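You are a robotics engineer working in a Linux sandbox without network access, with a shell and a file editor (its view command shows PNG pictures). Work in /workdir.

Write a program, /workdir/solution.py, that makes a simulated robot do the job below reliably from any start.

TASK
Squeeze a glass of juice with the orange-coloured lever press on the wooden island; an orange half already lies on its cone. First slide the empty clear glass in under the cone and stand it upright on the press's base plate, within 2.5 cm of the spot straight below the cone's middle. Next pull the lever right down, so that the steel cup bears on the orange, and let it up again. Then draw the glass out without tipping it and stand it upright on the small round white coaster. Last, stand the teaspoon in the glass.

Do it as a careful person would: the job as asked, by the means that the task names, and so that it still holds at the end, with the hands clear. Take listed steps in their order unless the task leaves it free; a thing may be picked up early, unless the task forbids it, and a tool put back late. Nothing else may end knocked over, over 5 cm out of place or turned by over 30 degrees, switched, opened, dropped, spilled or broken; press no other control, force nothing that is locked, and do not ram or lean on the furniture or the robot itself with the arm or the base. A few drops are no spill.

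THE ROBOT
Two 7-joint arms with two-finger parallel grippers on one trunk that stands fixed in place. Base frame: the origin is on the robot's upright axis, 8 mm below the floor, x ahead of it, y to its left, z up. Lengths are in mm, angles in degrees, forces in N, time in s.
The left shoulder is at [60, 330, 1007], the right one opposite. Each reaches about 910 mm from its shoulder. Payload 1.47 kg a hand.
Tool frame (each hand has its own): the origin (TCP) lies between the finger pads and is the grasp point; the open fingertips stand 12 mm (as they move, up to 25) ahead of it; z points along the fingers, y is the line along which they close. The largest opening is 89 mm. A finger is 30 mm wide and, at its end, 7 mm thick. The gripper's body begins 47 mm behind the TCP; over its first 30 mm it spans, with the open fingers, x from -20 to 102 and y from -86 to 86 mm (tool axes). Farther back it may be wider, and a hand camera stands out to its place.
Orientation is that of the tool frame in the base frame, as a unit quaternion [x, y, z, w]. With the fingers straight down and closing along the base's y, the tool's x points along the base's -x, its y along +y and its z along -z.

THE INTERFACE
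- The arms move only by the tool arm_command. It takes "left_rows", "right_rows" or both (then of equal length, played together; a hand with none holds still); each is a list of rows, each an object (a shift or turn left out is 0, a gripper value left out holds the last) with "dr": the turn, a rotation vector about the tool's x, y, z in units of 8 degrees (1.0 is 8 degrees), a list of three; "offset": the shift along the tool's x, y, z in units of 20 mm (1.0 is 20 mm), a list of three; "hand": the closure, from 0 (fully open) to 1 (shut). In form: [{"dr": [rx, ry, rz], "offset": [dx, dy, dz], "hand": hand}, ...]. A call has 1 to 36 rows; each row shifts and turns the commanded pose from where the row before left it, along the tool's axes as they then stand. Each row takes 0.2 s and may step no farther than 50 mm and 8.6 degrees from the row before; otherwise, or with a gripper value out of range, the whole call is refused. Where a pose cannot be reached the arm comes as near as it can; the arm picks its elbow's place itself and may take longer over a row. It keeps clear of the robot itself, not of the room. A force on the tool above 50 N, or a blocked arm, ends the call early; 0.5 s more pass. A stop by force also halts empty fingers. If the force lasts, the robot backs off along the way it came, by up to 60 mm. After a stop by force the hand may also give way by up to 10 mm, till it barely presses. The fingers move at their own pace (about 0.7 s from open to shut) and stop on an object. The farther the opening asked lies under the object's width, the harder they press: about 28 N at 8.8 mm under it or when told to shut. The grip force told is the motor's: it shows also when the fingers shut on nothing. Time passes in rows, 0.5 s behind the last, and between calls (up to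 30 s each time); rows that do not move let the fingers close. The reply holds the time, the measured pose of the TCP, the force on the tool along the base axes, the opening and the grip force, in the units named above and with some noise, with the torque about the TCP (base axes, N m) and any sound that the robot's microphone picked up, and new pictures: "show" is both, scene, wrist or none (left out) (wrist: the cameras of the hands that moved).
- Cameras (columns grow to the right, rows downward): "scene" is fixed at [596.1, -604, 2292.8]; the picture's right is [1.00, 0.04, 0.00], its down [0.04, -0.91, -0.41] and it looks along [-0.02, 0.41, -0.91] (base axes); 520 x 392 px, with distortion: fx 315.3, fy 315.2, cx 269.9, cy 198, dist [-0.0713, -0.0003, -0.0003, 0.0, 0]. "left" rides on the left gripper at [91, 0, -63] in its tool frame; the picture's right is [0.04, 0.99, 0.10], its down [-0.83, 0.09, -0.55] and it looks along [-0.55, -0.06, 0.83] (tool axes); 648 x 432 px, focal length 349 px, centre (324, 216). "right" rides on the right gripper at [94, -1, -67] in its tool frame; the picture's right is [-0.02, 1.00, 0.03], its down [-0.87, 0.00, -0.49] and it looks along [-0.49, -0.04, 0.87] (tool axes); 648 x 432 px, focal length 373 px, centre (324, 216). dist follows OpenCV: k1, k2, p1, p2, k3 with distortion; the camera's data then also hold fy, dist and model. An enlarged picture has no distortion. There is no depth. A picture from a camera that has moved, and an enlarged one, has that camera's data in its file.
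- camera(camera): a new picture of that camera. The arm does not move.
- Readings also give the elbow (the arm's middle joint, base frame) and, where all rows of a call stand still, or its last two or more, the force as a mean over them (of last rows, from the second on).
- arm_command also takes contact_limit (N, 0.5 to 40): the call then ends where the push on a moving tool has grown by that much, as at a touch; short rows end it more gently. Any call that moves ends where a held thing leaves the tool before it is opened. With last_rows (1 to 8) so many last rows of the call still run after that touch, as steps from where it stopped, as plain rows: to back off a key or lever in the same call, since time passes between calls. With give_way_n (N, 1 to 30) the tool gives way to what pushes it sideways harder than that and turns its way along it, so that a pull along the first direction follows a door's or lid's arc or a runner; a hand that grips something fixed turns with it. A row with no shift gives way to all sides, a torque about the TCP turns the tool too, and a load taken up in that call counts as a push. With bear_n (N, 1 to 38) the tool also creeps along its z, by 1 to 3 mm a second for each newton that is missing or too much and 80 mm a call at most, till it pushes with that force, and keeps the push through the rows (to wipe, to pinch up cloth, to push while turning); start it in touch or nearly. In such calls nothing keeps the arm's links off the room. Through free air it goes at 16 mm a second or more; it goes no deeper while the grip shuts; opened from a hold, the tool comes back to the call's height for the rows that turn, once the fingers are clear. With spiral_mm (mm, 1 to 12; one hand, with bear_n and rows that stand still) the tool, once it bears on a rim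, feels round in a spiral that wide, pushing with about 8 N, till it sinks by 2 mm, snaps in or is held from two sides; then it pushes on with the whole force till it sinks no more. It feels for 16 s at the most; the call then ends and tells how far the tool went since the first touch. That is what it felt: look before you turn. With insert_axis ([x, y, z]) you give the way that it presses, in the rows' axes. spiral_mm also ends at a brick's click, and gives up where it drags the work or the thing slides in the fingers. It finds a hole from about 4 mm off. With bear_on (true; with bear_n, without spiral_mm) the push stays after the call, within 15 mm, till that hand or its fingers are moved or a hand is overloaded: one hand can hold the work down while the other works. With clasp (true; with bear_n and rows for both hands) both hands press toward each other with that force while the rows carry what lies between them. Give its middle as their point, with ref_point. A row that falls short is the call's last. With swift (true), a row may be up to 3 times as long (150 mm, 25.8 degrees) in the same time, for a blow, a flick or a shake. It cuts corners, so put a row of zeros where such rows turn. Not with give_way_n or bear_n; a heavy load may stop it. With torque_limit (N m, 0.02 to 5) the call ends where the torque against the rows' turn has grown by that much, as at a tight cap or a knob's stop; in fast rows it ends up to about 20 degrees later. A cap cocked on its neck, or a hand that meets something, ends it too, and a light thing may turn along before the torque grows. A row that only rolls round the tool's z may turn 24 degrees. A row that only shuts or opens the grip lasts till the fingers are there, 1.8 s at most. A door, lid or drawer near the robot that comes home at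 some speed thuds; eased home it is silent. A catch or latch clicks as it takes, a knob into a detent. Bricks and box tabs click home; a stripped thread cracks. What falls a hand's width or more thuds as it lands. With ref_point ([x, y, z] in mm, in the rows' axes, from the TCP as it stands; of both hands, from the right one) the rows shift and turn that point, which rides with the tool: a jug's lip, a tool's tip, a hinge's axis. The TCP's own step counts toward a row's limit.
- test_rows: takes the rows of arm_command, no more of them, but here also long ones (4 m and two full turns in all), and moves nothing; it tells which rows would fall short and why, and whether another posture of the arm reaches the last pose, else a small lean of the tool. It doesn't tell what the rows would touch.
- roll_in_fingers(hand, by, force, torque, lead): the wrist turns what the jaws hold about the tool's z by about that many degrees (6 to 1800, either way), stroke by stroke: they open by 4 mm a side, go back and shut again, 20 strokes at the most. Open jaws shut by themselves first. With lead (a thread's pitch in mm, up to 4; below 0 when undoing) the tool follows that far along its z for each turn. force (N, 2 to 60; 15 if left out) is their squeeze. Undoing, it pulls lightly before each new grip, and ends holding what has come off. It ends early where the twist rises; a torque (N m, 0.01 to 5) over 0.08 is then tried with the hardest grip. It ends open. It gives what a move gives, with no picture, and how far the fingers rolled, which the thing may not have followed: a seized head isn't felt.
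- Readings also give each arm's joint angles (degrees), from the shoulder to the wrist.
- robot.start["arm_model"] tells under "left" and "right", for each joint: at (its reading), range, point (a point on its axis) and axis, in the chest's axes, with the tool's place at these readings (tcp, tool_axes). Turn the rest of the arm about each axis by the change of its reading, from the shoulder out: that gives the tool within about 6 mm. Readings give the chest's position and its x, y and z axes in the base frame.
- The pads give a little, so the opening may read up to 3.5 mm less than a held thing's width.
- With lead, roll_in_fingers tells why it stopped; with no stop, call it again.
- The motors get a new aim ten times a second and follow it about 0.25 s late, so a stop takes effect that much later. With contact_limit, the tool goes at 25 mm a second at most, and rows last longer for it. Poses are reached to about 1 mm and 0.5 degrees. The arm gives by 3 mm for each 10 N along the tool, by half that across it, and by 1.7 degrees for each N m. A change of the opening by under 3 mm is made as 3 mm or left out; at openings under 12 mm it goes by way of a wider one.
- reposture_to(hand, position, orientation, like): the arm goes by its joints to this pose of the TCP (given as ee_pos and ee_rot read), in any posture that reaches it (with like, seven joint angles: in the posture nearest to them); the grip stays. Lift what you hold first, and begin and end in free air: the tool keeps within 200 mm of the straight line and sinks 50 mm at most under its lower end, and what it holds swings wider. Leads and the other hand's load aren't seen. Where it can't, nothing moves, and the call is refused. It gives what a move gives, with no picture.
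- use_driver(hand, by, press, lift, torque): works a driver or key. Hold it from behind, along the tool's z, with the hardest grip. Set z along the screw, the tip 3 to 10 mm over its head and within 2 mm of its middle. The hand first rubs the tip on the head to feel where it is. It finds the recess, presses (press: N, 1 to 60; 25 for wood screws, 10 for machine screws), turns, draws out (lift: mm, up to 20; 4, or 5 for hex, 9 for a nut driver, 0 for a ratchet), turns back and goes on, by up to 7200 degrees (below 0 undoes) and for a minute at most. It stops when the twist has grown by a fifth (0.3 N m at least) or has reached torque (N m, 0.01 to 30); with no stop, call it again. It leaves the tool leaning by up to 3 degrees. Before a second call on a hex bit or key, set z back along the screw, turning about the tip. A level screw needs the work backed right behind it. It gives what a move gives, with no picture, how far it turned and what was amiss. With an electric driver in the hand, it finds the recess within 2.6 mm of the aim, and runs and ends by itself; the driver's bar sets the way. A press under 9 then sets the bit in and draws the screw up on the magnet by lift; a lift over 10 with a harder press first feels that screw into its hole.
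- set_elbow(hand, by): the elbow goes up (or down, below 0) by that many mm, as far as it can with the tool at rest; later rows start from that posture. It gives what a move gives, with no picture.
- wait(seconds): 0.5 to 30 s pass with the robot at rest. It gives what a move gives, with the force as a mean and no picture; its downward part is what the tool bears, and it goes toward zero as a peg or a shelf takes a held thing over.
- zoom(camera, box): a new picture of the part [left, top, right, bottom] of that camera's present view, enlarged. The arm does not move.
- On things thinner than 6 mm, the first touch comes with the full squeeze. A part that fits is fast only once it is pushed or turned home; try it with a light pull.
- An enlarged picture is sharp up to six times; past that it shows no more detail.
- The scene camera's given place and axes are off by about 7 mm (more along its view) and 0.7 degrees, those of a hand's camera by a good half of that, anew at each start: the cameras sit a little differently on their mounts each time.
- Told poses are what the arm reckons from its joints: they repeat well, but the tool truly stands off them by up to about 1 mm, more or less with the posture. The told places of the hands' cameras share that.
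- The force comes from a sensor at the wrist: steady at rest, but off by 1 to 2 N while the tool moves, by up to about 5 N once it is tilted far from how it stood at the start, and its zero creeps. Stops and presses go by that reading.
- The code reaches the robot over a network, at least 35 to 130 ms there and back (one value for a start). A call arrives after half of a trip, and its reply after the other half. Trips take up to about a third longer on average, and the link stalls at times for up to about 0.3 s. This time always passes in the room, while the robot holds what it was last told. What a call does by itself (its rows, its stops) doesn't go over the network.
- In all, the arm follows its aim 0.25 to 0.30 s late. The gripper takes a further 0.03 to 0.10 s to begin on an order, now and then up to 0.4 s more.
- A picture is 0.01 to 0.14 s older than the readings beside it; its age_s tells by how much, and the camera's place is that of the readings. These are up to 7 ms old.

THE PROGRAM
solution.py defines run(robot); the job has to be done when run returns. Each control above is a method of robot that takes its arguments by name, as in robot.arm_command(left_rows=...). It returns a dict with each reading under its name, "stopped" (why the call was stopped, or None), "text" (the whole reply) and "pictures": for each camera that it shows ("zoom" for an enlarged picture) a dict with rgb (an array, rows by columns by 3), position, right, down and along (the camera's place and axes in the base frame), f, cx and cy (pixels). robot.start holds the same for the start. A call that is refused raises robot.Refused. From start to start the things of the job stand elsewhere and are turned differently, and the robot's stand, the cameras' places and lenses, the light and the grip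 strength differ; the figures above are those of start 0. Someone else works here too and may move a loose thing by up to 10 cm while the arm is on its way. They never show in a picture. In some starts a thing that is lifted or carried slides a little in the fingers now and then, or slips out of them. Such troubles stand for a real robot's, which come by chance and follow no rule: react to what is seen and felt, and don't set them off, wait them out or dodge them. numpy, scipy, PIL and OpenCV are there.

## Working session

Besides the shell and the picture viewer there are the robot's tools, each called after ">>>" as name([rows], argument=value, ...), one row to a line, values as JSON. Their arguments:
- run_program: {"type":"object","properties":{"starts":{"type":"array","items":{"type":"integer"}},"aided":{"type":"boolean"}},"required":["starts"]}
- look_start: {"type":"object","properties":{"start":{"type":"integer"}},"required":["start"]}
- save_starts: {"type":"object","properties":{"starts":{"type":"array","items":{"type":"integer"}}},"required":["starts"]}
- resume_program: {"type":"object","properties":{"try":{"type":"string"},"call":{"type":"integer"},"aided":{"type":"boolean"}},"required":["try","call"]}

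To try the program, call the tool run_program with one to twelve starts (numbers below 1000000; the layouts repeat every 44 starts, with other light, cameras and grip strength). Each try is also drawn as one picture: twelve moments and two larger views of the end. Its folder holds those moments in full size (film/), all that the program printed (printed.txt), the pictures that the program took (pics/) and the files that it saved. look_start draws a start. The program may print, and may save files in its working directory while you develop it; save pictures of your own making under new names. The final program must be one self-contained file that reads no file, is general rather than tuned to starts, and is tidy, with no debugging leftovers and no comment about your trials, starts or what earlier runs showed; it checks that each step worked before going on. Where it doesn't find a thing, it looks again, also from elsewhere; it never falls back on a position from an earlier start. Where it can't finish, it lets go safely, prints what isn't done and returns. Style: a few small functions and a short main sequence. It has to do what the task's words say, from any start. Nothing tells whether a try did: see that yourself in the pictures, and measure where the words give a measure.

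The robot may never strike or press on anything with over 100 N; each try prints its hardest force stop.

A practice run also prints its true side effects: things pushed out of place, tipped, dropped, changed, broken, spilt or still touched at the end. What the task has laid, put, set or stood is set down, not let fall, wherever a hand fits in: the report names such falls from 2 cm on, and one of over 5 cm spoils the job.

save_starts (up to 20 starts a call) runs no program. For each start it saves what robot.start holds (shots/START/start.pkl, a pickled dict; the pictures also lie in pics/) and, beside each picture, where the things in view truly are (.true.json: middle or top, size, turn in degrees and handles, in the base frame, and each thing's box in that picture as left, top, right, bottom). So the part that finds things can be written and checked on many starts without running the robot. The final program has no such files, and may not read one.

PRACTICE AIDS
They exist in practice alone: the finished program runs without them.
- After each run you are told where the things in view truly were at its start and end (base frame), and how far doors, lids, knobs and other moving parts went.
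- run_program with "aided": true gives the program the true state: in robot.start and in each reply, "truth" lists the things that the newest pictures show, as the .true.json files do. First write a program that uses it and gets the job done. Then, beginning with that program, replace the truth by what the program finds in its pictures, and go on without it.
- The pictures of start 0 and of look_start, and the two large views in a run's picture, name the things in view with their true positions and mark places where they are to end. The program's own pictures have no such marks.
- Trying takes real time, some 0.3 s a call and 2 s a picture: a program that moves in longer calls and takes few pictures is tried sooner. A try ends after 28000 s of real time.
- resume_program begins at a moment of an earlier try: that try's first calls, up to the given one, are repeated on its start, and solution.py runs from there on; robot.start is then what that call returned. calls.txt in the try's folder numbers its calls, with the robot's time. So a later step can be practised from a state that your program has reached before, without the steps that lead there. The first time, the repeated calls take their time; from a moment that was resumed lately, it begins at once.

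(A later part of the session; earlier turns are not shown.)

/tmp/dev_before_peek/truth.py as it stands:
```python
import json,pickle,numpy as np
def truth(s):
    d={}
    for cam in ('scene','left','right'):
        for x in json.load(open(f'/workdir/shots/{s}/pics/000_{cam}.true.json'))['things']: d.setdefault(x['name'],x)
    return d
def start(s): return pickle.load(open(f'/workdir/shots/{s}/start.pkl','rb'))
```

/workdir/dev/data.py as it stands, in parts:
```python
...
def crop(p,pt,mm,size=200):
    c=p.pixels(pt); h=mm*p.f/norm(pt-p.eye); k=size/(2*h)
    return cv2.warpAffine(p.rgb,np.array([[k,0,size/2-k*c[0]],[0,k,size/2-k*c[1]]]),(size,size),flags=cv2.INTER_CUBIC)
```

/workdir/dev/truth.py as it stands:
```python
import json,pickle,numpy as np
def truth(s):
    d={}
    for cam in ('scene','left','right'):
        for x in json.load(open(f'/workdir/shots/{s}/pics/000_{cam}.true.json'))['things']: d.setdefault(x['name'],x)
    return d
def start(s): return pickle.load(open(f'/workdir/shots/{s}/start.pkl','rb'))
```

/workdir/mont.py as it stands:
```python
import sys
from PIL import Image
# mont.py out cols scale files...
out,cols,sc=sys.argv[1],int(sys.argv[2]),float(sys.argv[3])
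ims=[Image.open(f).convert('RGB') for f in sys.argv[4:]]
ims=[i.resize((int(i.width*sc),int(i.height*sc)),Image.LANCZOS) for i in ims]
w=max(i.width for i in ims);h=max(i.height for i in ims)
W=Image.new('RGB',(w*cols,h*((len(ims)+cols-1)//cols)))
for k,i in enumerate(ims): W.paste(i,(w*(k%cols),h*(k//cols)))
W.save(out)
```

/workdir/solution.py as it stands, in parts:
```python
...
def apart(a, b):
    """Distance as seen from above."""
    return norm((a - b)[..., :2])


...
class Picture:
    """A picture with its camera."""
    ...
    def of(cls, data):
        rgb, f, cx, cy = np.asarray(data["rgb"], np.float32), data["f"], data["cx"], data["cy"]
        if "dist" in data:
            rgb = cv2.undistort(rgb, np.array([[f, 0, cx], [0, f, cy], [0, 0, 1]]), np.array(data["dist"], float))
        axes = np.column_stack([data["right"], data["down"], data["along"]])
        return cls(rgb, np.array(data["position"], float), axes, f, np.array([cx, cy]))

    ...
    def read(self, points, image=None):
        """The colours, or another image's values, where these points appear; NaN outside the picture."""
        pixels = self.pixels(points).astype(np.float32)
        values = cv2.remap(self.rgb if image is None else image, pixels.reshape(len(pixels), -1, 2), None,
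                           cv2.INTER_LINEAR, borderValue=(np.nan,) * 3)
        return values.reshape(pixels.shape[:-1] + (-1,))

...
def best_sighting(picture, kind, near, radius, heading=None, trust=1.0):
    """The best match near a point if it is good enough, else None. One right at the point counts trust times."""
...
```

>>> run_program(starts=[32,33,34,35,36,37,38,39,40,41,42,43])

```text
start 32: the program ran to its end; ended at 334 s after 217 calls; force stops 0; side effects: none; picture: runs/029_start32/film.png
truly, at the start (base frame, mm): juice glass middle [357.0, -512.0, 947.0], turned 58.0 degrees; citrus press cup stand top [733.0, -391.0, 920.0], turned 117.0 degrees; citrus press lever middle [825.0, -380.0, 1416.0], turned to -0.0 degrees (shut 0.0, open 85.0); coaster middle [509.0, -480.0, 905.0], turned 164.0 degrees; teaspoon middle [381.0, -747.0, 905.0], turned -126.0 degrees; citrus press cup middle [739.0, -388.0, 1195.0], slid to 0.0 (shut 0.0, open 78.0); orange half middle [733.0, -391.0, 1092.0], turned 47.0 degrees
truly, at the end (base frame, mm): juice glass middle [509.0, -481.0, 953.0], turned 21.0 degrees; citrus press cup stand top [733.0, -391.0, 920.0], turned 117.0 degrees; citrus press lever middle [825.0, -381.0, 1416.0], turned to -0.0 degrees (shut 0.0, open 85.0); coaster middle [509.0, -480.0, 905.0], turned 164.0 degrees; teaspoon middle [493.0, -494.0, 978.0], turned 40.0 degrees
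truly, parts that move: citrus press lever turns from 0 (shut) to 85 (open) degrees: -0 at the start, -0 to 85 on the way, -0 at the end; citrus press cup slides from 0 (shut) to 78 (open) mm: 0 at the start, 0 to 77 on the way, 0 at the end; spice drawer slides from 0 (shut) to 360 (open) mm: 36.7 at the start, 36.7 to 36.7 on the way, 36.7 at the end; kitchen scale tare button slides from 0 (shut) to 2 (open) mm: -0 at the start, -0 to -0 on the way, -0 at the end; utensil drawer slides from 0 (shut) to 360 (open) mm: 0 at the start, 0 to 0 on the way, 0 at the end
The job is done.

start 33: the program ran to its end; ended at 432 s after 244 calls; force stops 0; side effects: none; picture: runs/029_start33/film.png
truly, at the start (base frame, mm): juice glass middle [645.0, -94.0, 949.0], turned 23.0 degrees; citrus press cup stand top [685.0, 161.0, 925.0], turned 144.0 degrees; citrus press lever middle [762.0, 212.0, 1421.0], turned to -0.0 degrees (shut 0.0, open 85.0); coaster middle [615.0, -378.0, 910.0], turned -38.0 degrees; teaspoon middle [771.0, -385.0, 910.0], turned -141.0 degrees; juice glass top [645.0, -94.0, 915.0], turned 23.0 degrees; citrus press cup middle [689.0, 166.0, 1200.0], slid to 0.0 (shut 0.0, open 78.0); orange half middle [685.0, 161.0, 1097.0], turned 74.0 degrees
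truly, at the end (base frame, mm): juice glass middle [614.0, -379.0, 955.0], turned -58.0 degrees; citrus press cup stand top [685.0, 161.0, 925.0], turned 144.0 degrees; citrus press lever middle [762.0, 212.0, 1421.0], turned to -0.0 degrees (shut 0.0, open 85.0); coaster middle [615.0, -378.0, 910.0], turned -38.0 degrees; teaspoon middle [600.0, -365.0, 978.0], turned -47.0 degrees; juice glass top [614.0, -379.0, 921.0], turned -58.0 degrees
truly, parts that move: citrus press lever turns from 0 (shut) to 85 (open) degrees: -0 at the start, -0 to 85 on the way, -0 at the end; citrus press cup slides from 0 (shut) to 78 (open) mm: 0 at the start, 0 to 77 on the way, 0 at the end; cutlery drawer slides from 0 (shut) to 360 (open) mm: 0 at the start, 0 to 0 on the way, 0 at the end; baking drawer slides from 0 (shut) to 360 (open) mm: 50.4 at the start, 50.4 to 50.4 on the way, 50.4 at the end; spice drawer slides from 0 (shut) to 360 (open) mm: 0 at the start, 0 to 0 on the way, 0 at the end; kitchen scale tare button slides from 0 (shut) to 2 (open) mm: -0 at the start, -0 to -0 on the way, -0 at the end
The job is done.

start 34: the program ran to its end; ended at 359 s after 232 calls; force stops 0; side effects: none; picture: runs/029_start34/film.png
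truly, at the start (base frame, mm): juice glass middle [381.0, -42.0, 949.0], turned 111.0 degrees; citrus press cup stand top [527.0, 255.0, 923.0], turned 157.0 degrees; citrus press lever middle [590.0, 322.0, 1419.0], turned to -0.0 degrees (shut 0.0, open 85.0); coaster middle [409.0, -267.0, 908.0], turned 62.0 degrees; teaspoon middle [560.0, -403.0, 908.0], turned -111.0 degrees; juice glass top [381.0, -42.0, 914.0], turned 111.0 degrees; citrus press cup middle [529.0, 260.0, 1198.0], slid to 0.0 (shut 0.0, open 78.0); orange half middle [527.0, 255.0, 1095.0], turned 87.0 degrees; citrus press middle [535.0, 273.0, 1093.0], turned -23.0 degrees
truly, at the end (base frame, mm): juice glass middle [408.0, -266.0, 955.0], turned 62.0 degrees; citrus press cup stand top [527.0, 255.0, 923.0], turned 157.0 degrees; citrus press lever middle [590.0, 322.0, 1419.0], turned to -0.0 degrees (shut 0.0, open 85.0); coaster middle [409.0, -266.0, 908.0], turned 62.0 degrees; teaspoon middle [407.0, -264.0, 980.0], turned -51.0 degrees; juice glass top [408.0, -266.0, 920.0], turned 62.0 degrees
truly, parts that move: citrus press lever turns from 0 (shut) to 85 (open) degrees: -0 at the start, -0 to 85 on the way, -0 at the end; citrus press cup slides from 0 (shut) to 78 (open) mm: 0 at the start, 0 to 77 on the way, 0 at the end; cutlery drawer slides from 0 (shut) to 360 (open) mm: 0 at the start, 0 to 0 on the way, 0 at the end; utensil drawer slides from 0 (shut) to 360 (open) mm: 0 at the start, 0 to 0 on the way, 0 at the end; kitchen scale tare button slides from 0 (shut) to 2 (open) mm: -0 at the start, -0 to -0 on the way, -0 at the end; spice drawer slides from 0 (shut) to 360 (open) mm: 51.8 at the start, 51.8 to 51.8 on the way, 51.8 at the end
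The job is done.

start 35: the program ran to its end; ended at 389 s after 234 calls; force stops 0; side effects: none; picture: runs/029_start35/film.png
truly, at the start (base frame, mm): juice glass middle [556.0, 112.0, 935.0], turned 30.0 degrees; citrus press cup stand top [437.0, 405.0, 910.0], turned -174.0 degrees; citrus press lever middle [459.0, 495.0, 1406.0], turned to -0.0 degrees (shut 0.0, open 85.0); coaster middle [591.0, 239.0, 895.0], turned -144.0 degrees; teaspoon middle [814.0, -210.0, 895.0], turned -120.0 degrees; juice glass top [556.0, 112.0, 901.0], turned 30.0 degrees; citrus press cup middle [436.0, 411.0, 1185.0], slid to 0.0 (shut 0.0, open 78.0); orange half middle [437.0, 405.0, 1082.0], turned 116.0 degrees; citrus press middle [435.0, 425.0, 1080.0], turned 6.0 degrees
truly, at the end (base frame, mm): juice glass middle [592.0, 241.0, 940.0], turned 22.0 degrees; citrus press cup stand top [437.0, 405.0, 910.0], turned -174.0 degrees; citrus press lever middle [459.0, 495.0, 1406.0], turned to -0.0 degrees (shut 0.0, open 85.0); coaster middle [591.0, 239.0, 895.0], turned -144.0 degrees; teaspoon middle [598.0, 252.0, 958.0], turned -119.0 degrees
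truly, parts that move: citrus press lever turns from 0 (shut) to 85 (open) degrees: -0 at the start, -0 to 85 on the way, -0 at the end; citrus press cup slides from 0 (shut) to 78 (open) mm: 0 at the start, 0 to 77 on the way, 0 at the end; salad spinner crank turns from 0 (shut) to 360 (open) degrees: -0 at the start, -0 to -0 on the way, -0 at the end; cutlery drawer slides from 0 (shut) to 360 (open) mm: 0 at the start, 0 to 0 on the way, 0 at the end; spice drawer slides from 0 (shut) to 360 (open) mm: 0 at the start, 0 to 0 on the way, 0 at the end; utensil drawer slides from 0 (shut) to 360 (open) mm: 0 at the start, 0 to 0 on the way, 0 at the end; kitchen scale tare button slides from 0 (shut) to 2 (open) mm: -0 at the start, -0 to -0 on the way, -0 at the end; wrap drawer slides from 0 (shut) to 360 (open) mm: 42.5 at the start, 42.5 to 42.5 on the way, 42.5 at the end
The job is done.

start 36: the program ran to its end; ended at 411 s after 242 calls; force stops 0; side effects: none; picture: runs/029_start36/film.png
truly, at the start (base frame, mm): juice glass middle [687.0, -140.0, 953.0], turned -112.0 degrees; citrus press cup stand top [737.0, 198.0, 926.0], turned 168.0 degrees; citrus press lever middle [787.0, 276.0, 1422.0], turned to -0.0 degrees (shut 0.0, open 85.0); coaster middle [865.0, -273.0, 911.0], turned -158.0 degrees; teaspoon middle [726.0, -450.0, 911.0], turned 136.0 degrees; juice glass top [687.0, -140.0, 917.0], turned -112.0 degrees; citrus press cup middle [738.0, 204.0, 1201.0], slid to 0.0 (shut 0.0, open 78.0)
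truly, at the end (base frame, mm): juice glass middle [864.0, -277.0, 958.0], turned -161.0 degrees; citrus press lever middle [787.0, 276.0, 1422.0], turned to -0.0 degrees (shut 0.0, open 85.0); coaster middle [865.0, -273.0, 911.0], turned -158.0 degrees; teaspoon middle [872.0, -286.0, 977.0], turned 129.0 degrees
truly, parts that move: citrus press lever turns from 0 (shut) to 85 (open) degrees: -0 at the start, -0 to 85 on the way, -0 at the end; citrus press cup slides from 0 (shut) to 78 (open) mm: 0 at the start, 0 to 77 on the way, 0 at the end; cutlery drawer slides from 0 (shut) to 360 (open) mm: 0 at the start, 0 to 0 on the way, 0 at the end; utensil drawer slides from 0 (shut) to 360 (open) mm: 0 at the start, 0 to 0 on the way, 0 at the end; kitchen scale tare button slides from 0 (shut) to 2 (open) mm: -0 at the start, -0 to -0 on the way, -0 at the end; spice drawer slides from 0 (shut) to 360 (open) mm: 0 at the start, 0 to 0 on the way, 0 at the end; wrap drawer slides from 0 (shut) to 360 (open) mm: 0 at the start, 0 to 0 on the way, 0 at the end
The job is done.

start 37: the program ran to its end; ended at 399 s after 239 calls; force stops 0; side effects: none; picture: runs/029_start37/film.png
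truly, at the start (base frame, mm): juice glass middle [665.0, -276.0, 942.0], turned 43.0 degrees; citrus press cup stand top [564.0, -22.0, 916.0], turned 154.0 degrees; citrus press lever middle [632.0, 42.0, 1412.0], turned to -0.0 degrees (shut 0.0, open 85.0); coaster middle [438.0, -637.0, 901.0], turned 140.0 degrees; teaspoon middle [485.0, -375.0, 901.0], turned -161.0 degrees; juice glass top [665.0, -276.0, 907.0], turned 43.0 degrees; citrus press cup middle [567.0, -17.0, 1191.0], slid to 0.0 (shut 0.0, open 78.0); orange half middle [564.0, -22.0, 1088.0], turned 84.0 degrees
truly, at the end (base frame, mm): juice glass middle [434.0, -635.0, 948.0], turned 10.0 degrees; citrus press cup stand top [564.0, -22.0, 916.0], turned 154.0 degrees; citrus press lever middle [632.0, 42.0, 1412.0], turned to -0.0 degrees (shut 0.0, open 85.0); coaster middle [438.0, -637.0, 901.0], turned 140.0 degrees; teaspoon middle [434.0, -633.0, 974.0], turned 6.0 degrees; juice glass top [434.0, -635.0, 913.0], turned 10.0 degrees
truly, parts that move: citrus press lever turns from 0 (shut) to 85 (open) degrees: -0 at the start, -0 to 85 on the way, -0 at the end; citrus press cup slides from 0 (shut) to 78 (open) mm: 0 at the start, 0 to 77 on the way, 0 at the end; cutlery drawer slides from 0 (shut) to 360 (open) mm: 0 at the start, 0 to 0 on the way, 0 at the end; spice drawer slides from 0 (shut) to 360 (open) mm: 0 at the start, 0 to 0 on the way, 0 at the end; baking drawer slides from 0 (shut) to 360 (open) mm: 0 at the start, 0 to 0 on the way, 0 at the end; kitchen scale tare button slides from 0 (shut) to 2 (open) mm: -0 at the start, -0 to -0 on the way, -0 at the end; utensil drawer slides from 0 (shut) to 360 (open) mm: 0 at the start, 0 to 0 on the way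, 0 at the end
The job is done.

start 38: the program ran to its end; ended at 366 s after 211 calls; force stops 0; side effects: none; picture: runs/029_start38/film.png
truly, at the start (base frame, mm): juice glass middle [816.0, 57.0, 941.0], turned 32.0 degrees; citrus press cup stand top [736.0, 270.0, 915.0], turned 149.0 degrees; citrus press lever middle [808.0, 328.0, 1410.0], turned to -0.0 degrees (shut 0.0, open 85.0); coaster middle [640.0, -10.0, 900.0], turned 133.0 degrees; teaspoon middle [721.0, -299.0, 900.0], turned -146.0 degrees; juice glass top [816.0, 57.0, 906.0], turned 32.0 degrees; citrus press cup middle [739.0, 275.0, 1190.0], slid to 0.0 (shut 0.0, open 78.0); orange half middle [736.0, 270.0, 1087.0], turned 79.0 degrees
truly, at the end (base frame, mm): juice glass middle [643.0, -10.0, 947.0], turned 42.0 degrees; citrus press cup stand top [736.0, 270.0, 915.0], turned 149.0 degrees; citrus press lever middle [808.0, 328.0, 1410.0], turned to -0.0 degrees (shut 0.0, open 85.0); coaster middle [640.0, -10.0, 900.0], turned 133.0 degrees; teaspoon middle [641.0, -6.0, 972.0], turned -110.0 degrees; juice glass top [643.0, -10.0, 911.0], turned 42.0 degrees
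truly, parts that move: citrus press lever turns from 0 (shut) to 85 (open) degrees: -0 at the start, -0 to 85 on the way, -0 at the end; citrus press cup slides from 0 (shut) to 78 (open) mm: 0 at the start, 0 to 77 on the way, 0 at the end; cutlery drawer slides from 0 (shut) to 360 (open) mm: 0 at the start, 0 to 0 on the way, 0 at the end; utensil drawer slides from 0 (shut) to 360 (open) mm: 47.9 at the start, 47.9 to 47.9 on the way, 47.9 at the end; spice drawer slides from 0 (shut) to 360 (open) mm: 0 at the start, 0 to 0 on the way, 0 at the end; kitchen scale tare button slides from 0 (shut) to 2 (open) mm: -0 at the start, -0 to -0 on the way, -0 at the end
The job is done.

start 39: the program ran to its end; ended at 358 s after 212 calls; force stops 0; side effects: none; picture: runs/029_start39/film.png
truly, at the start (base frame, mm): juice glass middle [604.0, -290.0, 950.0], turned 130.0 degrees; citrus press cup stand top [525.0, 171.0, 925.0], turned 153.0 degrees; citrus press lever middle [593.0, 234.0, 1421.0], turned to -0.0 degrees (shut 0.0, open 85.0); coaster middle [775.0, -268.0, 910.0], turned 29.0 degrees; teaspoon middle [524.0, -376.0, 910.0], turned 105.0 degrees; juice glass top [604.0, -290.0, 916.0], turned 130.0 degrees; citrus press cup middle [528.0, 177.0, 1200.0], slid to 0.0 (shut 0.0, open 78.0); orange half middle [525.0, 171.0, 1097.0], turned 83.0 degrees; citrus press middle [534.0, 189.0, 1095.0], turned -27.0 degrees
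truly, at the end (base frame, mm): juice glass middle [776.0, -268.0, 956.0], turned 125.0 degrees; citrus press lever middle [593.0, 234.0, 1421.0], turned to -0.0 degrees (shut 0.0, open 85.0); coaster middle [775.0, -268.0, 910.0], turned 29.0 degrees; teaspoon middle [788.0, -268.0, 974.0], turned 177.0 degrees; juice glass top [776.0, -268.0, 921.0], turned 125.0 degrees
truly, parts that move: citrus press lever turns from 0 (shut) to 85 (open) degrees: -0 at the start, -0 to 85 on the way, -0 at the end; citrus press cup slides from 0 (shut) to 78 (open) mm: 0 at the start, 0 to 77 on the way, 0 at the end; spice drawer slides from 0 (shut) to 360 (open) mm: 0 at the start, 0 to 0 on the way, 0 at the end; kitchen scale tare button slides from 0 (shut) to 2 (open) mm: -0 at the start, -0 to -0 on the way, -0 at the end; cutlery drawer slides from 0 (shut) to 360 (open) mm: 46 at the start, 46 to 46 on the way, 46 at the end; coffee mill drawer slides from 0 (shut) to 85 (open) mm: 0 at the start, 0 to 0 on the way, 0 at the end; coffee mill crank turns from 0 (shut) to 360 (open) degrees: 0 at the start, 0 to 0 on the way, 0 at the end
The job is done.

start 40: the program ran to its end; ended at 355 s after 212 calls; force stops 0; side effects: none; picture: runs/029_start40/film.png
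truly, at the start (base frame, mm): juice glass middle [582.0, -578.0, 945.0], turned 140.0 degrees; citrus press cup stand top [685.0, -401.0, 921.0], turned 130.0 degrees; citrus press lever middle [772.0, -369.0, 1416.0], turned to -0.0 degrees (shut 0.0, open 85.0); coaster middle [386.0, -806.0, 906.0], turned 10.0 degrees; teaspoon middle [257.0, -730.0, 906.0], turned 36.0 degrees; juice glass top [582.0, -578.0, 911.0], turned 140.0 degrees; citrus press cup middle [690.0, -397.0, 1196.0], slid to 0.0 (shut 0.0, open 78.0); orange half middle [685.0, -401.0, 1093.0], turned 60.0 degrees
truly, at the end (base frame, mm): juice glass middle [387.0, -805.0, 951.0], turned 65.0 degrees; citrus press cup stand top [685.0, -401.0, 921.0], turned 130.0 degrees; citrus press lever middle [772.0, -369.0, 1416.0], turned to -0.0 degrees (shut 0.0, open 85.0); coaster middle [386.0, -806.0, 906.0], turned 10.0 degrees; teaspoon middle [390.0, -817.0, 970.0], turned 104.0 degrees; juice glass top [387.0, -805.0, 917.0], turned 65.0 degrees
truly, parts that move: citrus press lever turns from 0 (shut) to 85 (open) degrees: -0 at the start, -0 to 84.7 on the way, -0 at the end; citrus press cup slides from 0 (shut) to 78 (open) mm: 0 at the start, 0 to 76.8 on the way, 0 at the end; spice drawer slides from 0 (shut) to 360 (open) mm: 33 at the start, 33 to 33 on the way, 33 at the end; kitchen scale tare button slides from 0 (shut) to 2 (open) mm: -0 at the start, -0 to -0 on the way, -0 at the end; utensil drawer slides from 0 (shut) to 360 (open) mm: 0 at the start, 0 to 0 on the way, 0 at the end
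The job is done.

start 41: the program ran to its end; ended at 524 s after 301 calls; force stops 0; side effects: none; picture: runs/029_start41/film.png
truly, at the start (base frame, mm): juice glass middle [746.0, 453.0, 949.0], turned 109.0 degrees; citrus press cup stand top [503.0, 680.0, 925.0], turned -172.0 degrees; citrus press lever middle [523.0, 770.0, 1420.0], turned to -0.0 degrees (shut 0.0, open 85.0); coaster middle [808.0, 228.0, 910.0], turned -86.0 degrees; teaspoon middle [792.0, 380.0, 910.0], turned -131.0 degrees; juice glass top [746.0, 453.0, 915.0], turned 109.0 degrees; citrus press cup middle [502.0, 686.0, 1200.0], slid to 0.0 (shut 0.0, open 78.0); orange half middle [503.0, 680.0, 1097.0], turned 118.0 degrees
truly, at the end (base frame, mm): juice glass middle [810.0, 236.0, 955.0], turned 103.0 degrees; citrus press cup stand top [503.0, 680.0, 925.0], turned -172.0 degrees; citrus press lever middle [523.0, 770.0, 1420.0], turned to -0.0 degrees (shut 0.0, open 85.0); coaster middle [808.0, 228.0, 910.0], turned -86.0 degrees; teaspoon middle [810.0, 243.0, 980.0], turned -82.0 degrees; juice glass top [810.0, 236.0, 921.0], turned 103.0 degrees
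truly, parts that move: citrus press lever turns from 0 (shut) to 85 (open) degrees: -0 at the start, -0 to 85 on the way, -0 at the end; citrus press cup slides from 0 (shut) to 78 (open) mm: 0 at the start, 0 to 77 on the way, 0 at the end; cutlery drawer slides from 0 (shut) to 360 (open) mm: 0 at the start, 0 to 0 on the way, 0 at the end; spice drawer slides from 0 (shut) to 360 (open) mm: 0 at the start, 0 to 0 on the way, 0 at the end; kitchen scale tare button slides from 0 (shut) to 2 (open) mm: -0 at the start, -0 to -0 on the way, -0 at the end; utensil drawer slides from 0 (shut) to 360 (open) mm: 0 at the start, 0 to 0 on the way, 0 at the end
Trouble: the glass didn't get through
Trouble: the left arm stopped: stopped in row 10 (left hand): the held thing left the tool; the commanded pose is now the measured one
Trouble: the left arm stopped: stopped in row 4 (left hand): the held thing left the tool; the commanded pose is now the measured one
The job is done.

start 42: the program ran to its end; ended at 377 s after 228 calls; force stops 0; side effects: none; picture: runs/029_start42/film.png
truly, at the start (base frame, mm): juice glass middle [397.0, -505.0, 943.0], turned -67.0 degrees; citrus press cup stand top [681.0, -311.0, 918.0], turned 106.0 degrees; citrus press lever middle [773.0, -317.0, 1413.0], turned to -0.0 degrees (shut 0.0, open 85.0); coaster middle [464.0, -738.0, 903.0], turned -5.0 degrees; teaspoon middle [209.0, -698.0, 903.0], turned -41.0 degrees; citrus press cup middle [687.0, -310.0, 1193.0], slid to 0.0 (shut 0.0, open 78.0); orange half middle [681.0, -311.0, 1090.0], turned 36.0 degrees
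truly, at the end (base frame, mm): juice glass middle [467.0, -739.0, 948.0], turned -105.0 degrees; citrus press cup stand top [681.0, -311.0, 918.0], turned 106.0 degrees; citrus press lever middle [773.0, -317.0, 1413.0], turned to -0.0 degrees (shut 0.0, open 85.0); coaster middle [464.0, -738.0, 903.0], turned -5.0 degrees; teaspoon middle [466.0, -757.0, 971.0], turned 90.0 degrees; juice glass top [467.0, -739.0, 914.0], turned -105.0 degrees
truly, parts that move: citrus press lever turns from 0 (shut) to 85 (open) degrees: -0 at the start, -0 to 85 on the way, -0 at the end; citrus press cup slides from 0 (shut) to 78 (open) mm: 0 at the start, 0 to 77 on the way, 0 at the end; utensil drawer slides from 0 (shut) to 360 (open) mm: 39.5 at the start, 39.5 to 39.5 on the way, 39.5 at the end; kitchen scale tare button slides from 0 (shut) to 2 (open) mm: -0 at the start, -0 to -0 on the way, -0 at the end; wrap drawer slides from 0 (shut) to 360 (open) mm: 0 at the start, 0 to 0 on the way, 0 at the end; spice drawer slides from 0 (shut) to 360 (open) mm: 34.8 at the start, 34.8 to 34.8 on the way, 34.8 at the end
Trouble: the right arm stopped: stopped in row 17 (right hand): the held thing left the tool; the commanded pose is now the measured one
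The job is done.

start 43: the program ran to its end; ended at 360 s after 204 calls; force stops 0; side effects: none; picture: runs/029_start43/film.png
truly, at the start (base frame, mm): juice glass middle [645.0, 198.0, 938.0], turned -22.0 degrees; citrus press cup stand top [549.0, 419.0, 912.0], turned 150.0 degrees; citrus press lever middle [620.0, 478.0, 1408.0], turned to -0.0 degrees (shut 0.0, open 85.0); coaster middle [533.0, -172.0, 897.0], turned -103.0 degrees; teaspoon middle [513.0, -62.0, 897.0], turned 175.0 degrees; juice glass top [645.0, 198.0, 903.0], turned -22.0 degrees; citrus press cup middle [552.0, 425.0, 1187.0], slid to 0.0 (shut 0.0, open 78.0); orange half middle [549.0, 419.0, 1084.0], turned 80.0 degrees; citrus press middle [559.0, 437.0, 1081.0], turned -30.0 degrees
truly, at the end (base frame, mm): juice glass middle [538.0, -174.0, 943.0], turned -86.0 degrees; citrus press cup stand top [549.0, 419.0, 912.0], turned 150.0 degrees; citrus press lever middle [620.0, 478.0, 1408.0], turned to -0.0 degrees (shut 0.0, open 85.0); coaster middle [533.0, -172.0, 897.0], turned -103.0 degrees; teaspoon middle [535.0, -176.0, 969.0], turned 22.0 degrees; juice glass top [538.0, -174.0, 908.0], turned -86.0 degrees
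truly, parts that move: citrus press lever turns from 0 (shut) to 85 (open) degrees: -0 at the start, -0 to 85 on the way, -0 at the end; citrus press cup slides from 0 (shut) to 78 (open) mm: 0 at the start, 0 to 77 on the way, 0 at the end; cutlery drawer slides from 0 (shut) to 360 (open) mm: 0 at the start, 0 to 0 on the way, 0 at the end; utensil drawer slides from 0 (shut) to 360 (open) mm: 39.2 at the start, 39.2 to 39.2 on the way, 39.2 at the end; kitchen scale tare button slides from 0 (shut) to 2 (open) mm: -0 at the start, -0 to -0 on the way, -0 at the end; wrap drawer slides from 0 (shut) to 360 (open) mm: 0 at the start, 0 to 0 on the way, 0 at the end; spice drawer slides from 0 (shut) to 360 (open) mm: 0 at the start, 0 to 0 on the way, 0 at the end
The job is done.
```

View /workdir/runs/029_start41/film.png

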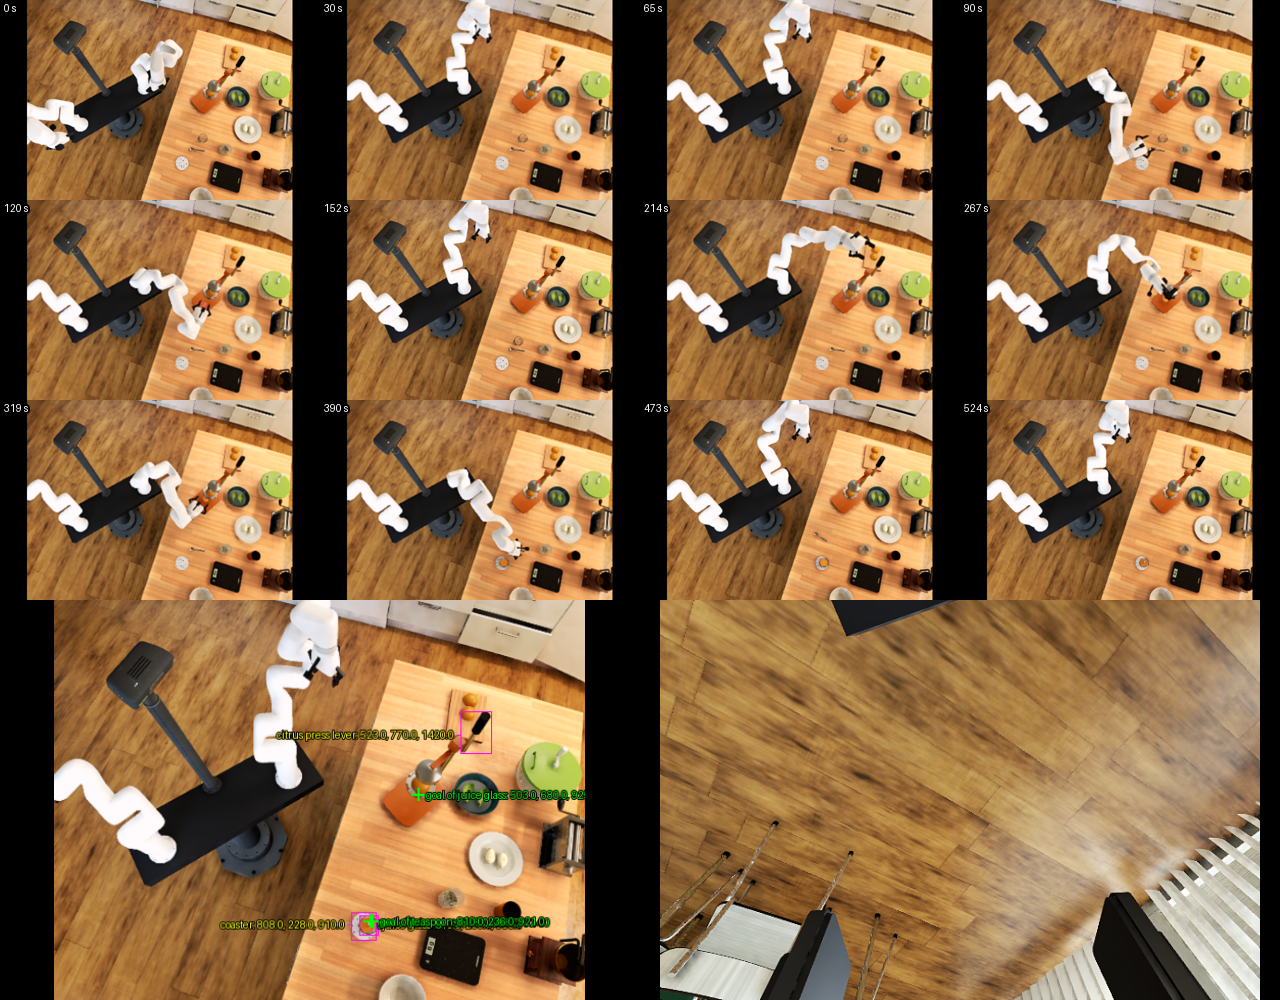

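View /workdir/runs/029_start42/film.png

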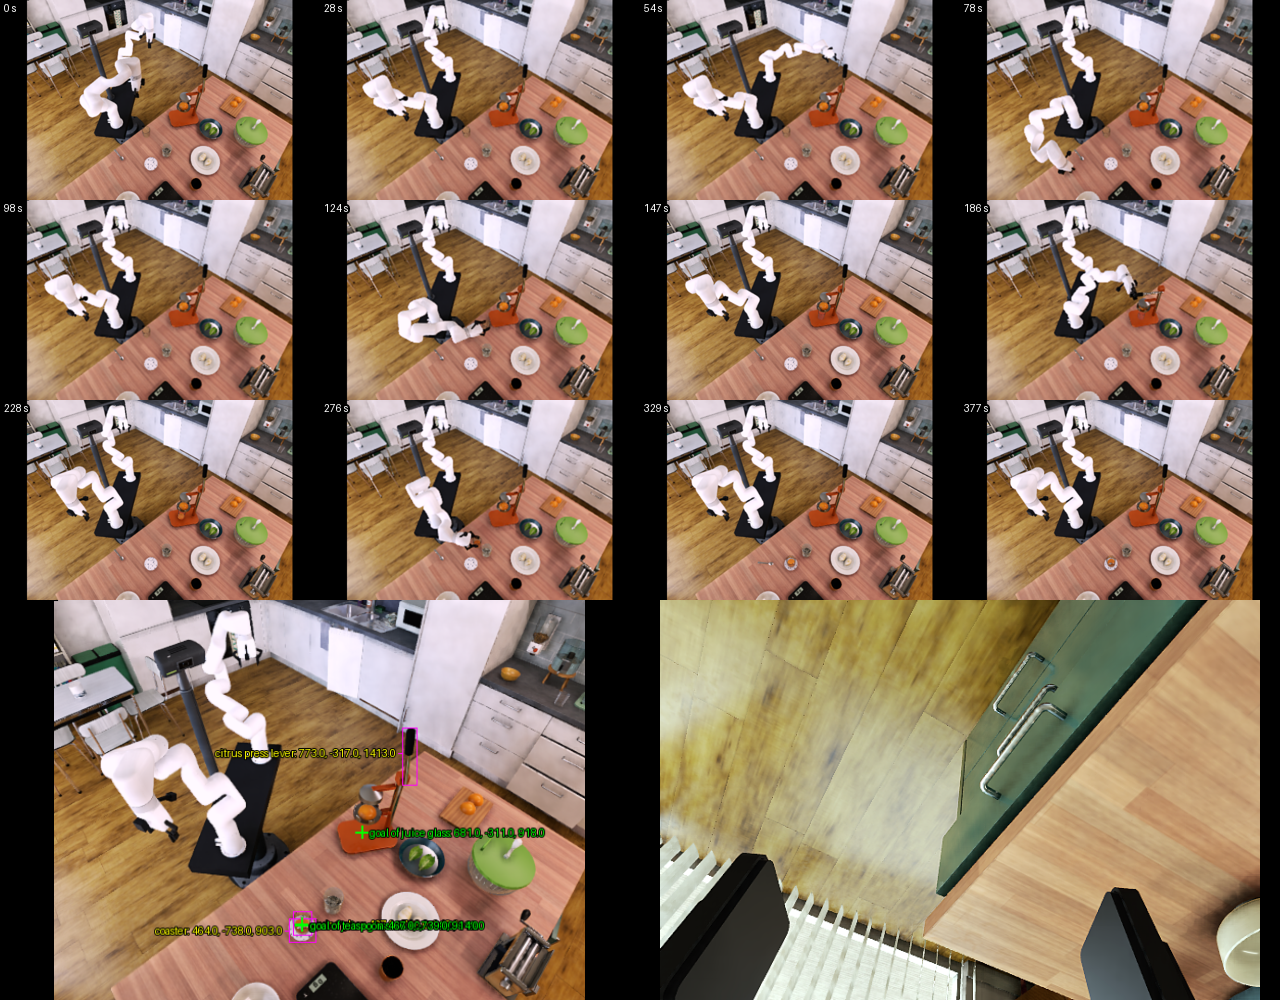

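```bash
cd /workdir; ls runs/029_start41/film; ls runs/029_start41/pics | grep -E "(left|right|scene).png" | tr '\n' ' '; echo; tail -32 runs/029_start42/calls.txt | tr '\n' ';'; ls runs/029_start42/pics | grep -E "(left|right|scene).png" | tr '\n' ' '
```

```text
00_0s.png
01_30s.png
02_65s.png
03_90s.png
04_120s.png
05_152s.png
06_214s.png
07_267s.png
08_319s.png
09_390s.png
10_473s.png
11_524s.png
000_left.png 000_right.png 000_scene.png 006_scene.png 031_left.png 034_scene.png 039_left.png 040_right.png 051_scene.png 059_left.png 062_scene.png 069_left.png 071_left.png 073_left.png 101_left.png 105_scene.png 112_left.png 114_left.png 116_left.png 133_left.png 135_scene.png 197_scene.png 204_left.png 207_scene.png 214_left.png 216_left.png 219_left.png 237_left.png 239_scene.png 245_left.png 248_left.png 264_scene.png 270_left.png 273_left.png 284_scene.png 291_left.png 294_left.png 305_scene.png 312_left.png 315_left.png 332_scene.png 
197 329.3 s arm_command;198 329.4 s camera;199 329.5 s zoom;200 330.8 s zoom;201 331.1 s zoom;202 331.3 s zoom;203 331.4 s zoom;204 338.1 s arm_command;205 338.2 s camera;206 340.4 s arm_command;207 341.7 s arm_command;208 341.8 s camera;209 344.0 s arm_command;210 346.1 s arm_command;211 347.0 s arm_command;212 348.4 s arm_command;213 350.0 s arm_command;214 353.1 s arm_command;215 353.2 s zoom;216 356.6 s arm_command;217 356.7 s zoom;218 363.2 s arm_command;219 364.9 s arm_command;220 366.7 s arm_command;221 368.1 s arm_command;222 369.6 s arm_command;223 374.5 s arm_command;224 374.6 s camera;225 374.8 s zoom;226 376.1 s zoom;227 376.4 s zoom;228 376.6 s zoom;000_left.png 000_right.png 000_scene.png 007_scene.png 031_left.png 034_scene.png 041_left.png 044_scene.png 049_left.png 050_right.png 061_scene.png 069_right.png 073_scene.png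 080_right.png 082_right.png 084_right.png 102_right.png 105_scene.png 167_scene.png 174_right.png 178_scene.png 184_right.png 186_right.png 189_right.png 206_right.png 208_scene.png 214_right.png 217_right.png 228_scene.png 235_right.png 238_right.png 256_scene.png 
```

```bash
cd /workdir && export OMP_NUM_THREADS=1 && cat runs/029_start42/pics/102_right.json; cat > check29.py <<'E'
import glob, json, numpy as np, sys
from PIL import Image, ImageDraw
import solution as S
spots={32:(733,-391,920),33:(685,161,925),34:(527,255,923),35:(437,405,910),36:(737,198,926),37:(564,-22,916),38:(736,270,915),39:(525,171,925),40:(685,-401,921),41:(503,680,925),42:(681,-311,918),43:(549,419,912)}
exec(open('dev/data.py').read().split('\n\n')[0]) if 0 else None
def load(f):
    j=json.load(open(f[:-4]+'.json')); j['rgb']=np.array(Image.open(f).convert('RGB')); return S.Picture.of(j)
tiles=[];ends=[]
for s,p in spots.items():
    p=np.array(p,float); out=[]; pic_best=None
    fs=sorted(glob.glob(f'runs/029_start{s}/pics/*.png'))
    for f in fs:
        if 'left' in f or 'right' in f:
            pic=load(f)
            if S.apart(pic.eye,p)<230 and pic.eye[2]<p[2]+260:
                g=S.best_sighting(pic,S.GLASS,p,60.0)
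                if g: out.append(f"{f[-13:-4].split('/')[-1]}:{S.apart(g.place,p):.1f}({g.score:.2f})"); pic_best=f
    print(s,*out)
    im=Image.open(pic_best).convert('RGB').resize((324,216)); ImageDraw.Draw(im).text((4,4),str(s),fill='white'); tiles.append(im)
    im=Image.open(fs[-1]).convert('RGB'); w,h=im.size; im=im.crop((w*.25,h*.22,w*.75,h*.78)).resize((324,324)); ImageDraw.Draw(im).text((4,4),str(s),fill='white'); ends.append(im)
for name,ts in(('pics/m_cone.png',tiles),('pics/m_end.png',ends)):
    w,h=ts[0].size; W=Image.new('RGB',(4*w,3*h))
    for k,t in enumerate(ts): W.paste(t,(w*(k%4),h*(k//4)))
    W.save(name)
E
python3 check29.py
```

```text
{"position": [556.8, -463.4, 1133.9], "right": [0.8007, -0.5951, 0.0675], "down": [-0.3129, -0.5118, -0.8001], "along": [0.5108, 0.6195, -0.5961], "f": 395.5, "cx": 324.0, "cy": 216.0, "age_s": 0.023}32 104_right:11.7(0.63) 194_right:11.4(0.60) 196_right:7.6(0.62) 199_right:7.3(0.65)
33 104_right:5.1(0.63) 197_right:11.3(0.58) 200_right:12.5(0.60) 202_right:12.7(0.55)
34 104_right:4.7(0.59) 204_right:4.9(0.58) 206_right:4.7(0.64) 209_right:4.3(0.69)
35 095_right:5.1(0.57) 185_right:6.9(0.57) 188_right:4.9(0.60) 190_right:5.3(0.61)
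36 098_right:6.2(0.49) 194_right:6.2(0.49) 196_right:5.2(0.44) 198_right:5.6(0.54)
37 127_right:8.1(0.56) 215_right:8.3(0.54) 217_right:4.0(0.55) 219_right:3.4(0.58)
38 093_left:11.4(0.59) 187_left:11.4(0.46) 189_left:12.6(0.52) 191_left:10.2(0.53)
39 097_right:6.7(0.59) 185_right:8.6(0.62) 187_right:4.9(0.61) 190_right:7.5(0.63)
40 090_right:8.9(0.63) 186_right:6.4(0.63) 189_right:9.3(0.53) 191_right:7.4(0.63)
41 133_left:7.5(0.56) 214_left:7.8(0.53) 216_left:5.9(0.55) 219_left:5.8(0.58)
42 102_right:5.0(0.64) 184_right:6.0(0.56) 186_right:3.0(0.55) 189_right:3.8(0.58)
43 093_left:13.9(0.57) 179_left:13.3(0.55) 182_left:11.9(0.63) 184_left:13.3(0.64)
```

View /workdir/pics/m_cone.png

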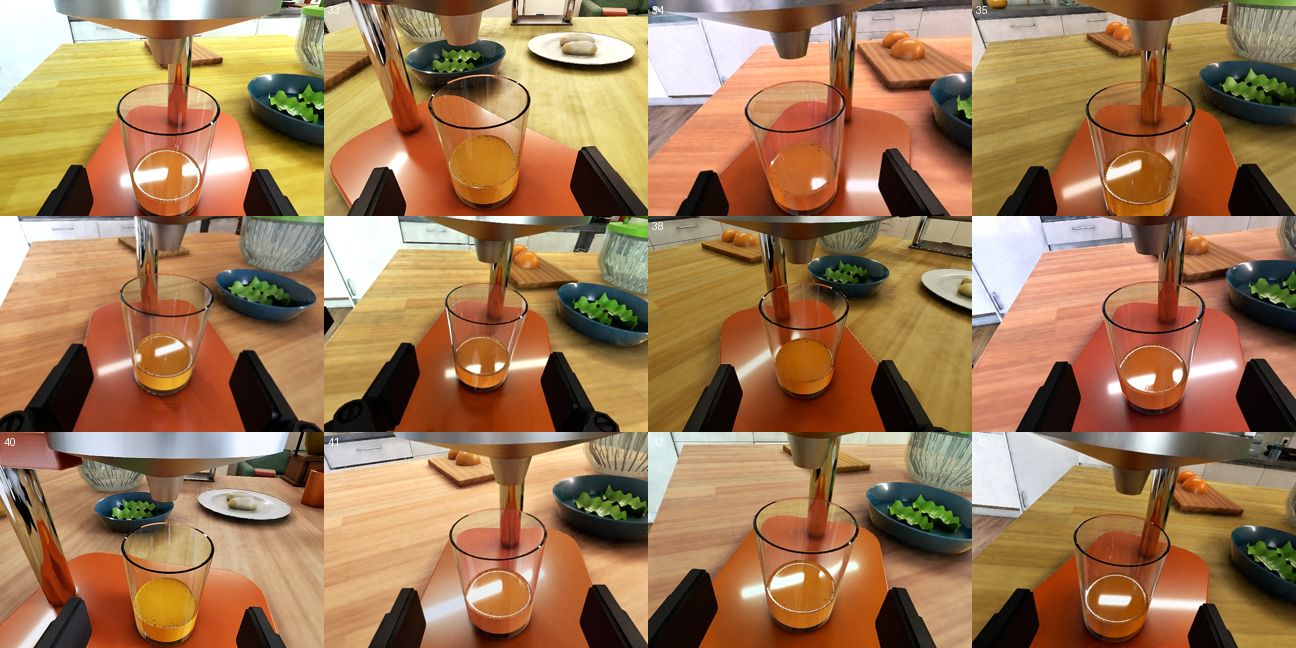

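View /workdir/pics/m_end.png

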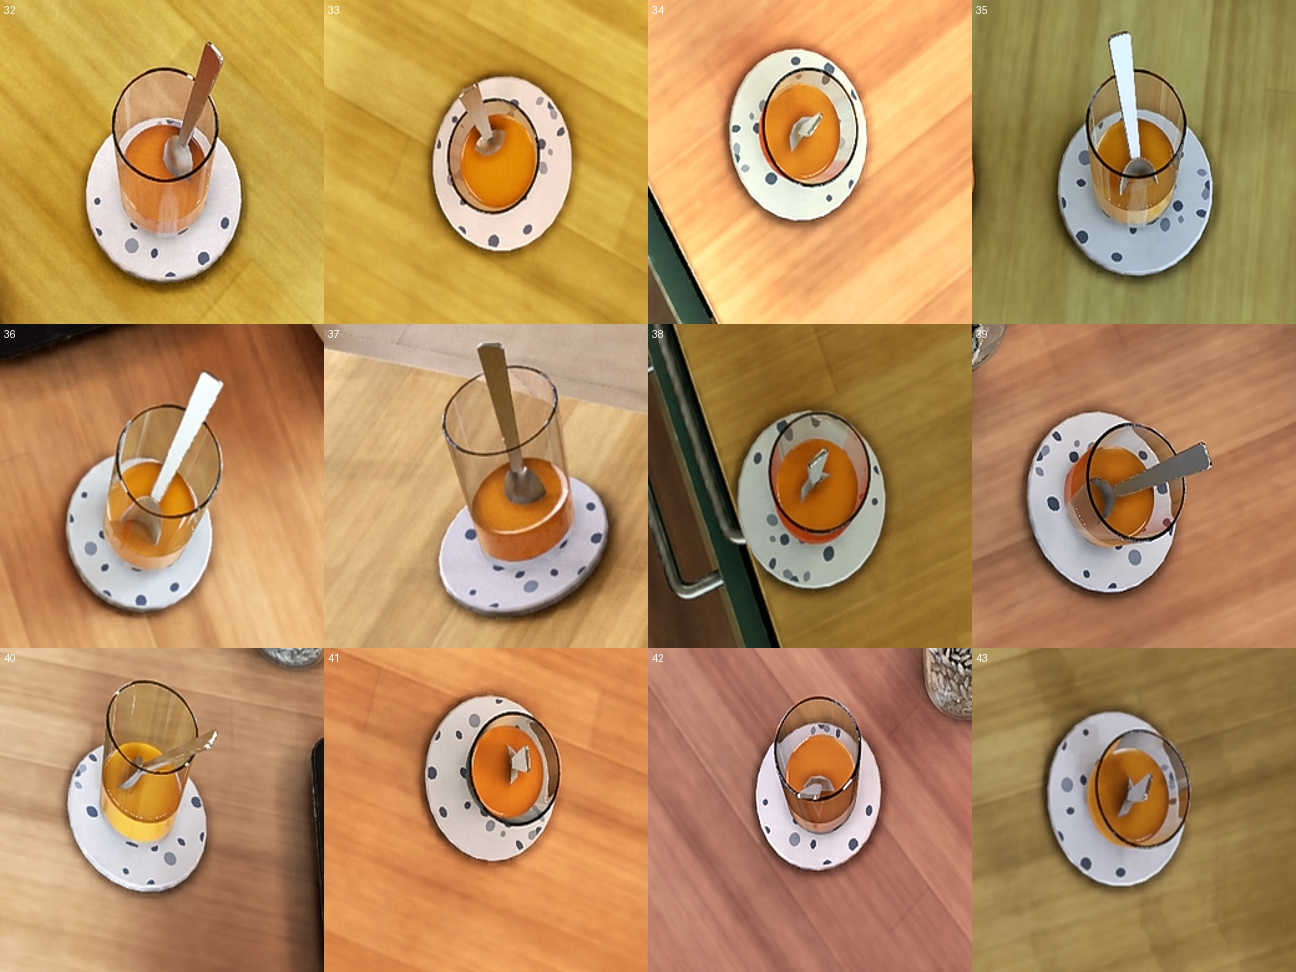

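```bash
cd /workdir && sed -n 56,100p runs/029_start41/calls.txt | tr '\n' ';'; ls runs/029_start41/pics | grep -E "^(07|08|09|10)" | grep png | tr '\n' ' '; python3 -c "
from PIL import Image
im=Image.open('runs/029_start41/film/04_120s.png'); print(im.size)"
```

```text
56 80.8 s zoom;57 80.9 s zoom;58 90.3 s arm_command;59 90.3 s camera;60 92.2 s arm_command;61 92.2 s camera;62 93.7 s arm_command;63 93.7 s camera;64 95.6 s arm_command;65 97.5 s arm_command;66 98.9 s arm_command;67 99.7 s arm_command;68 101.9 s arm_command;69 102.7 s arm_command;70 106.5 s arm_command;71 106.5 s zoom;72 112.8 s arm_command;73 113.8 s arm_command;74 115.7 s arm_command;75 116.7 s arm_command;76 118.5 s arm_command;77 118.5 s zoom;78 119.8 s arm_command;79 122.2 s arm_command;80 130.0 s arm_command;81 136.0 s arm_command;82 138.2 s arm_command;83 139.6 s arm_command;84 142.0 s arm_command;85 142.0 s camera;86 150.6 s arm_command;87 151.6 s arm_command;88 151.6 s camera;89 151.7 s zoom;90 153.0 s zoom;91 153.2 s zoom;92 153.3 s zoom;93 161.2 s arm_command;94 161.3 s camera;95 163.2 s arm_command;96 163.2 s camera;97 164.8 s arm_command;98 164.9 s camera;99 166.8 s arm_command;100 168.1 s arm_command;071_left.png 073_left.png 083_zoom.png 090_zoom.png 101_left.png 105_scene.png 106_zoom.png 107_zoom.png 108_zoom.png 109_zoom.png (640, 400)
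```

```bash
cd /workdir && python3 -c "
from PIL import Image
d='runs/029_start41/'
Image.open(d+'film/04_120s.png').crop((280,130,460,290)).resize((648,576),Image.LANCZOS).save('pics/t120.png')
for f in ('083_zoom','090_zoom'): print(Image.open(d+'pics/'+f+'.png').size)
" && python3 mont.py pics/m41.png 2 0.95 runs/029_start41/pics/083_zoom.png runs/029_start41/pics/090_zoom.png pics/t120.png runs/029_start41/pics/101_left.png
```

```text
(520, 392)
(520, 392)
```

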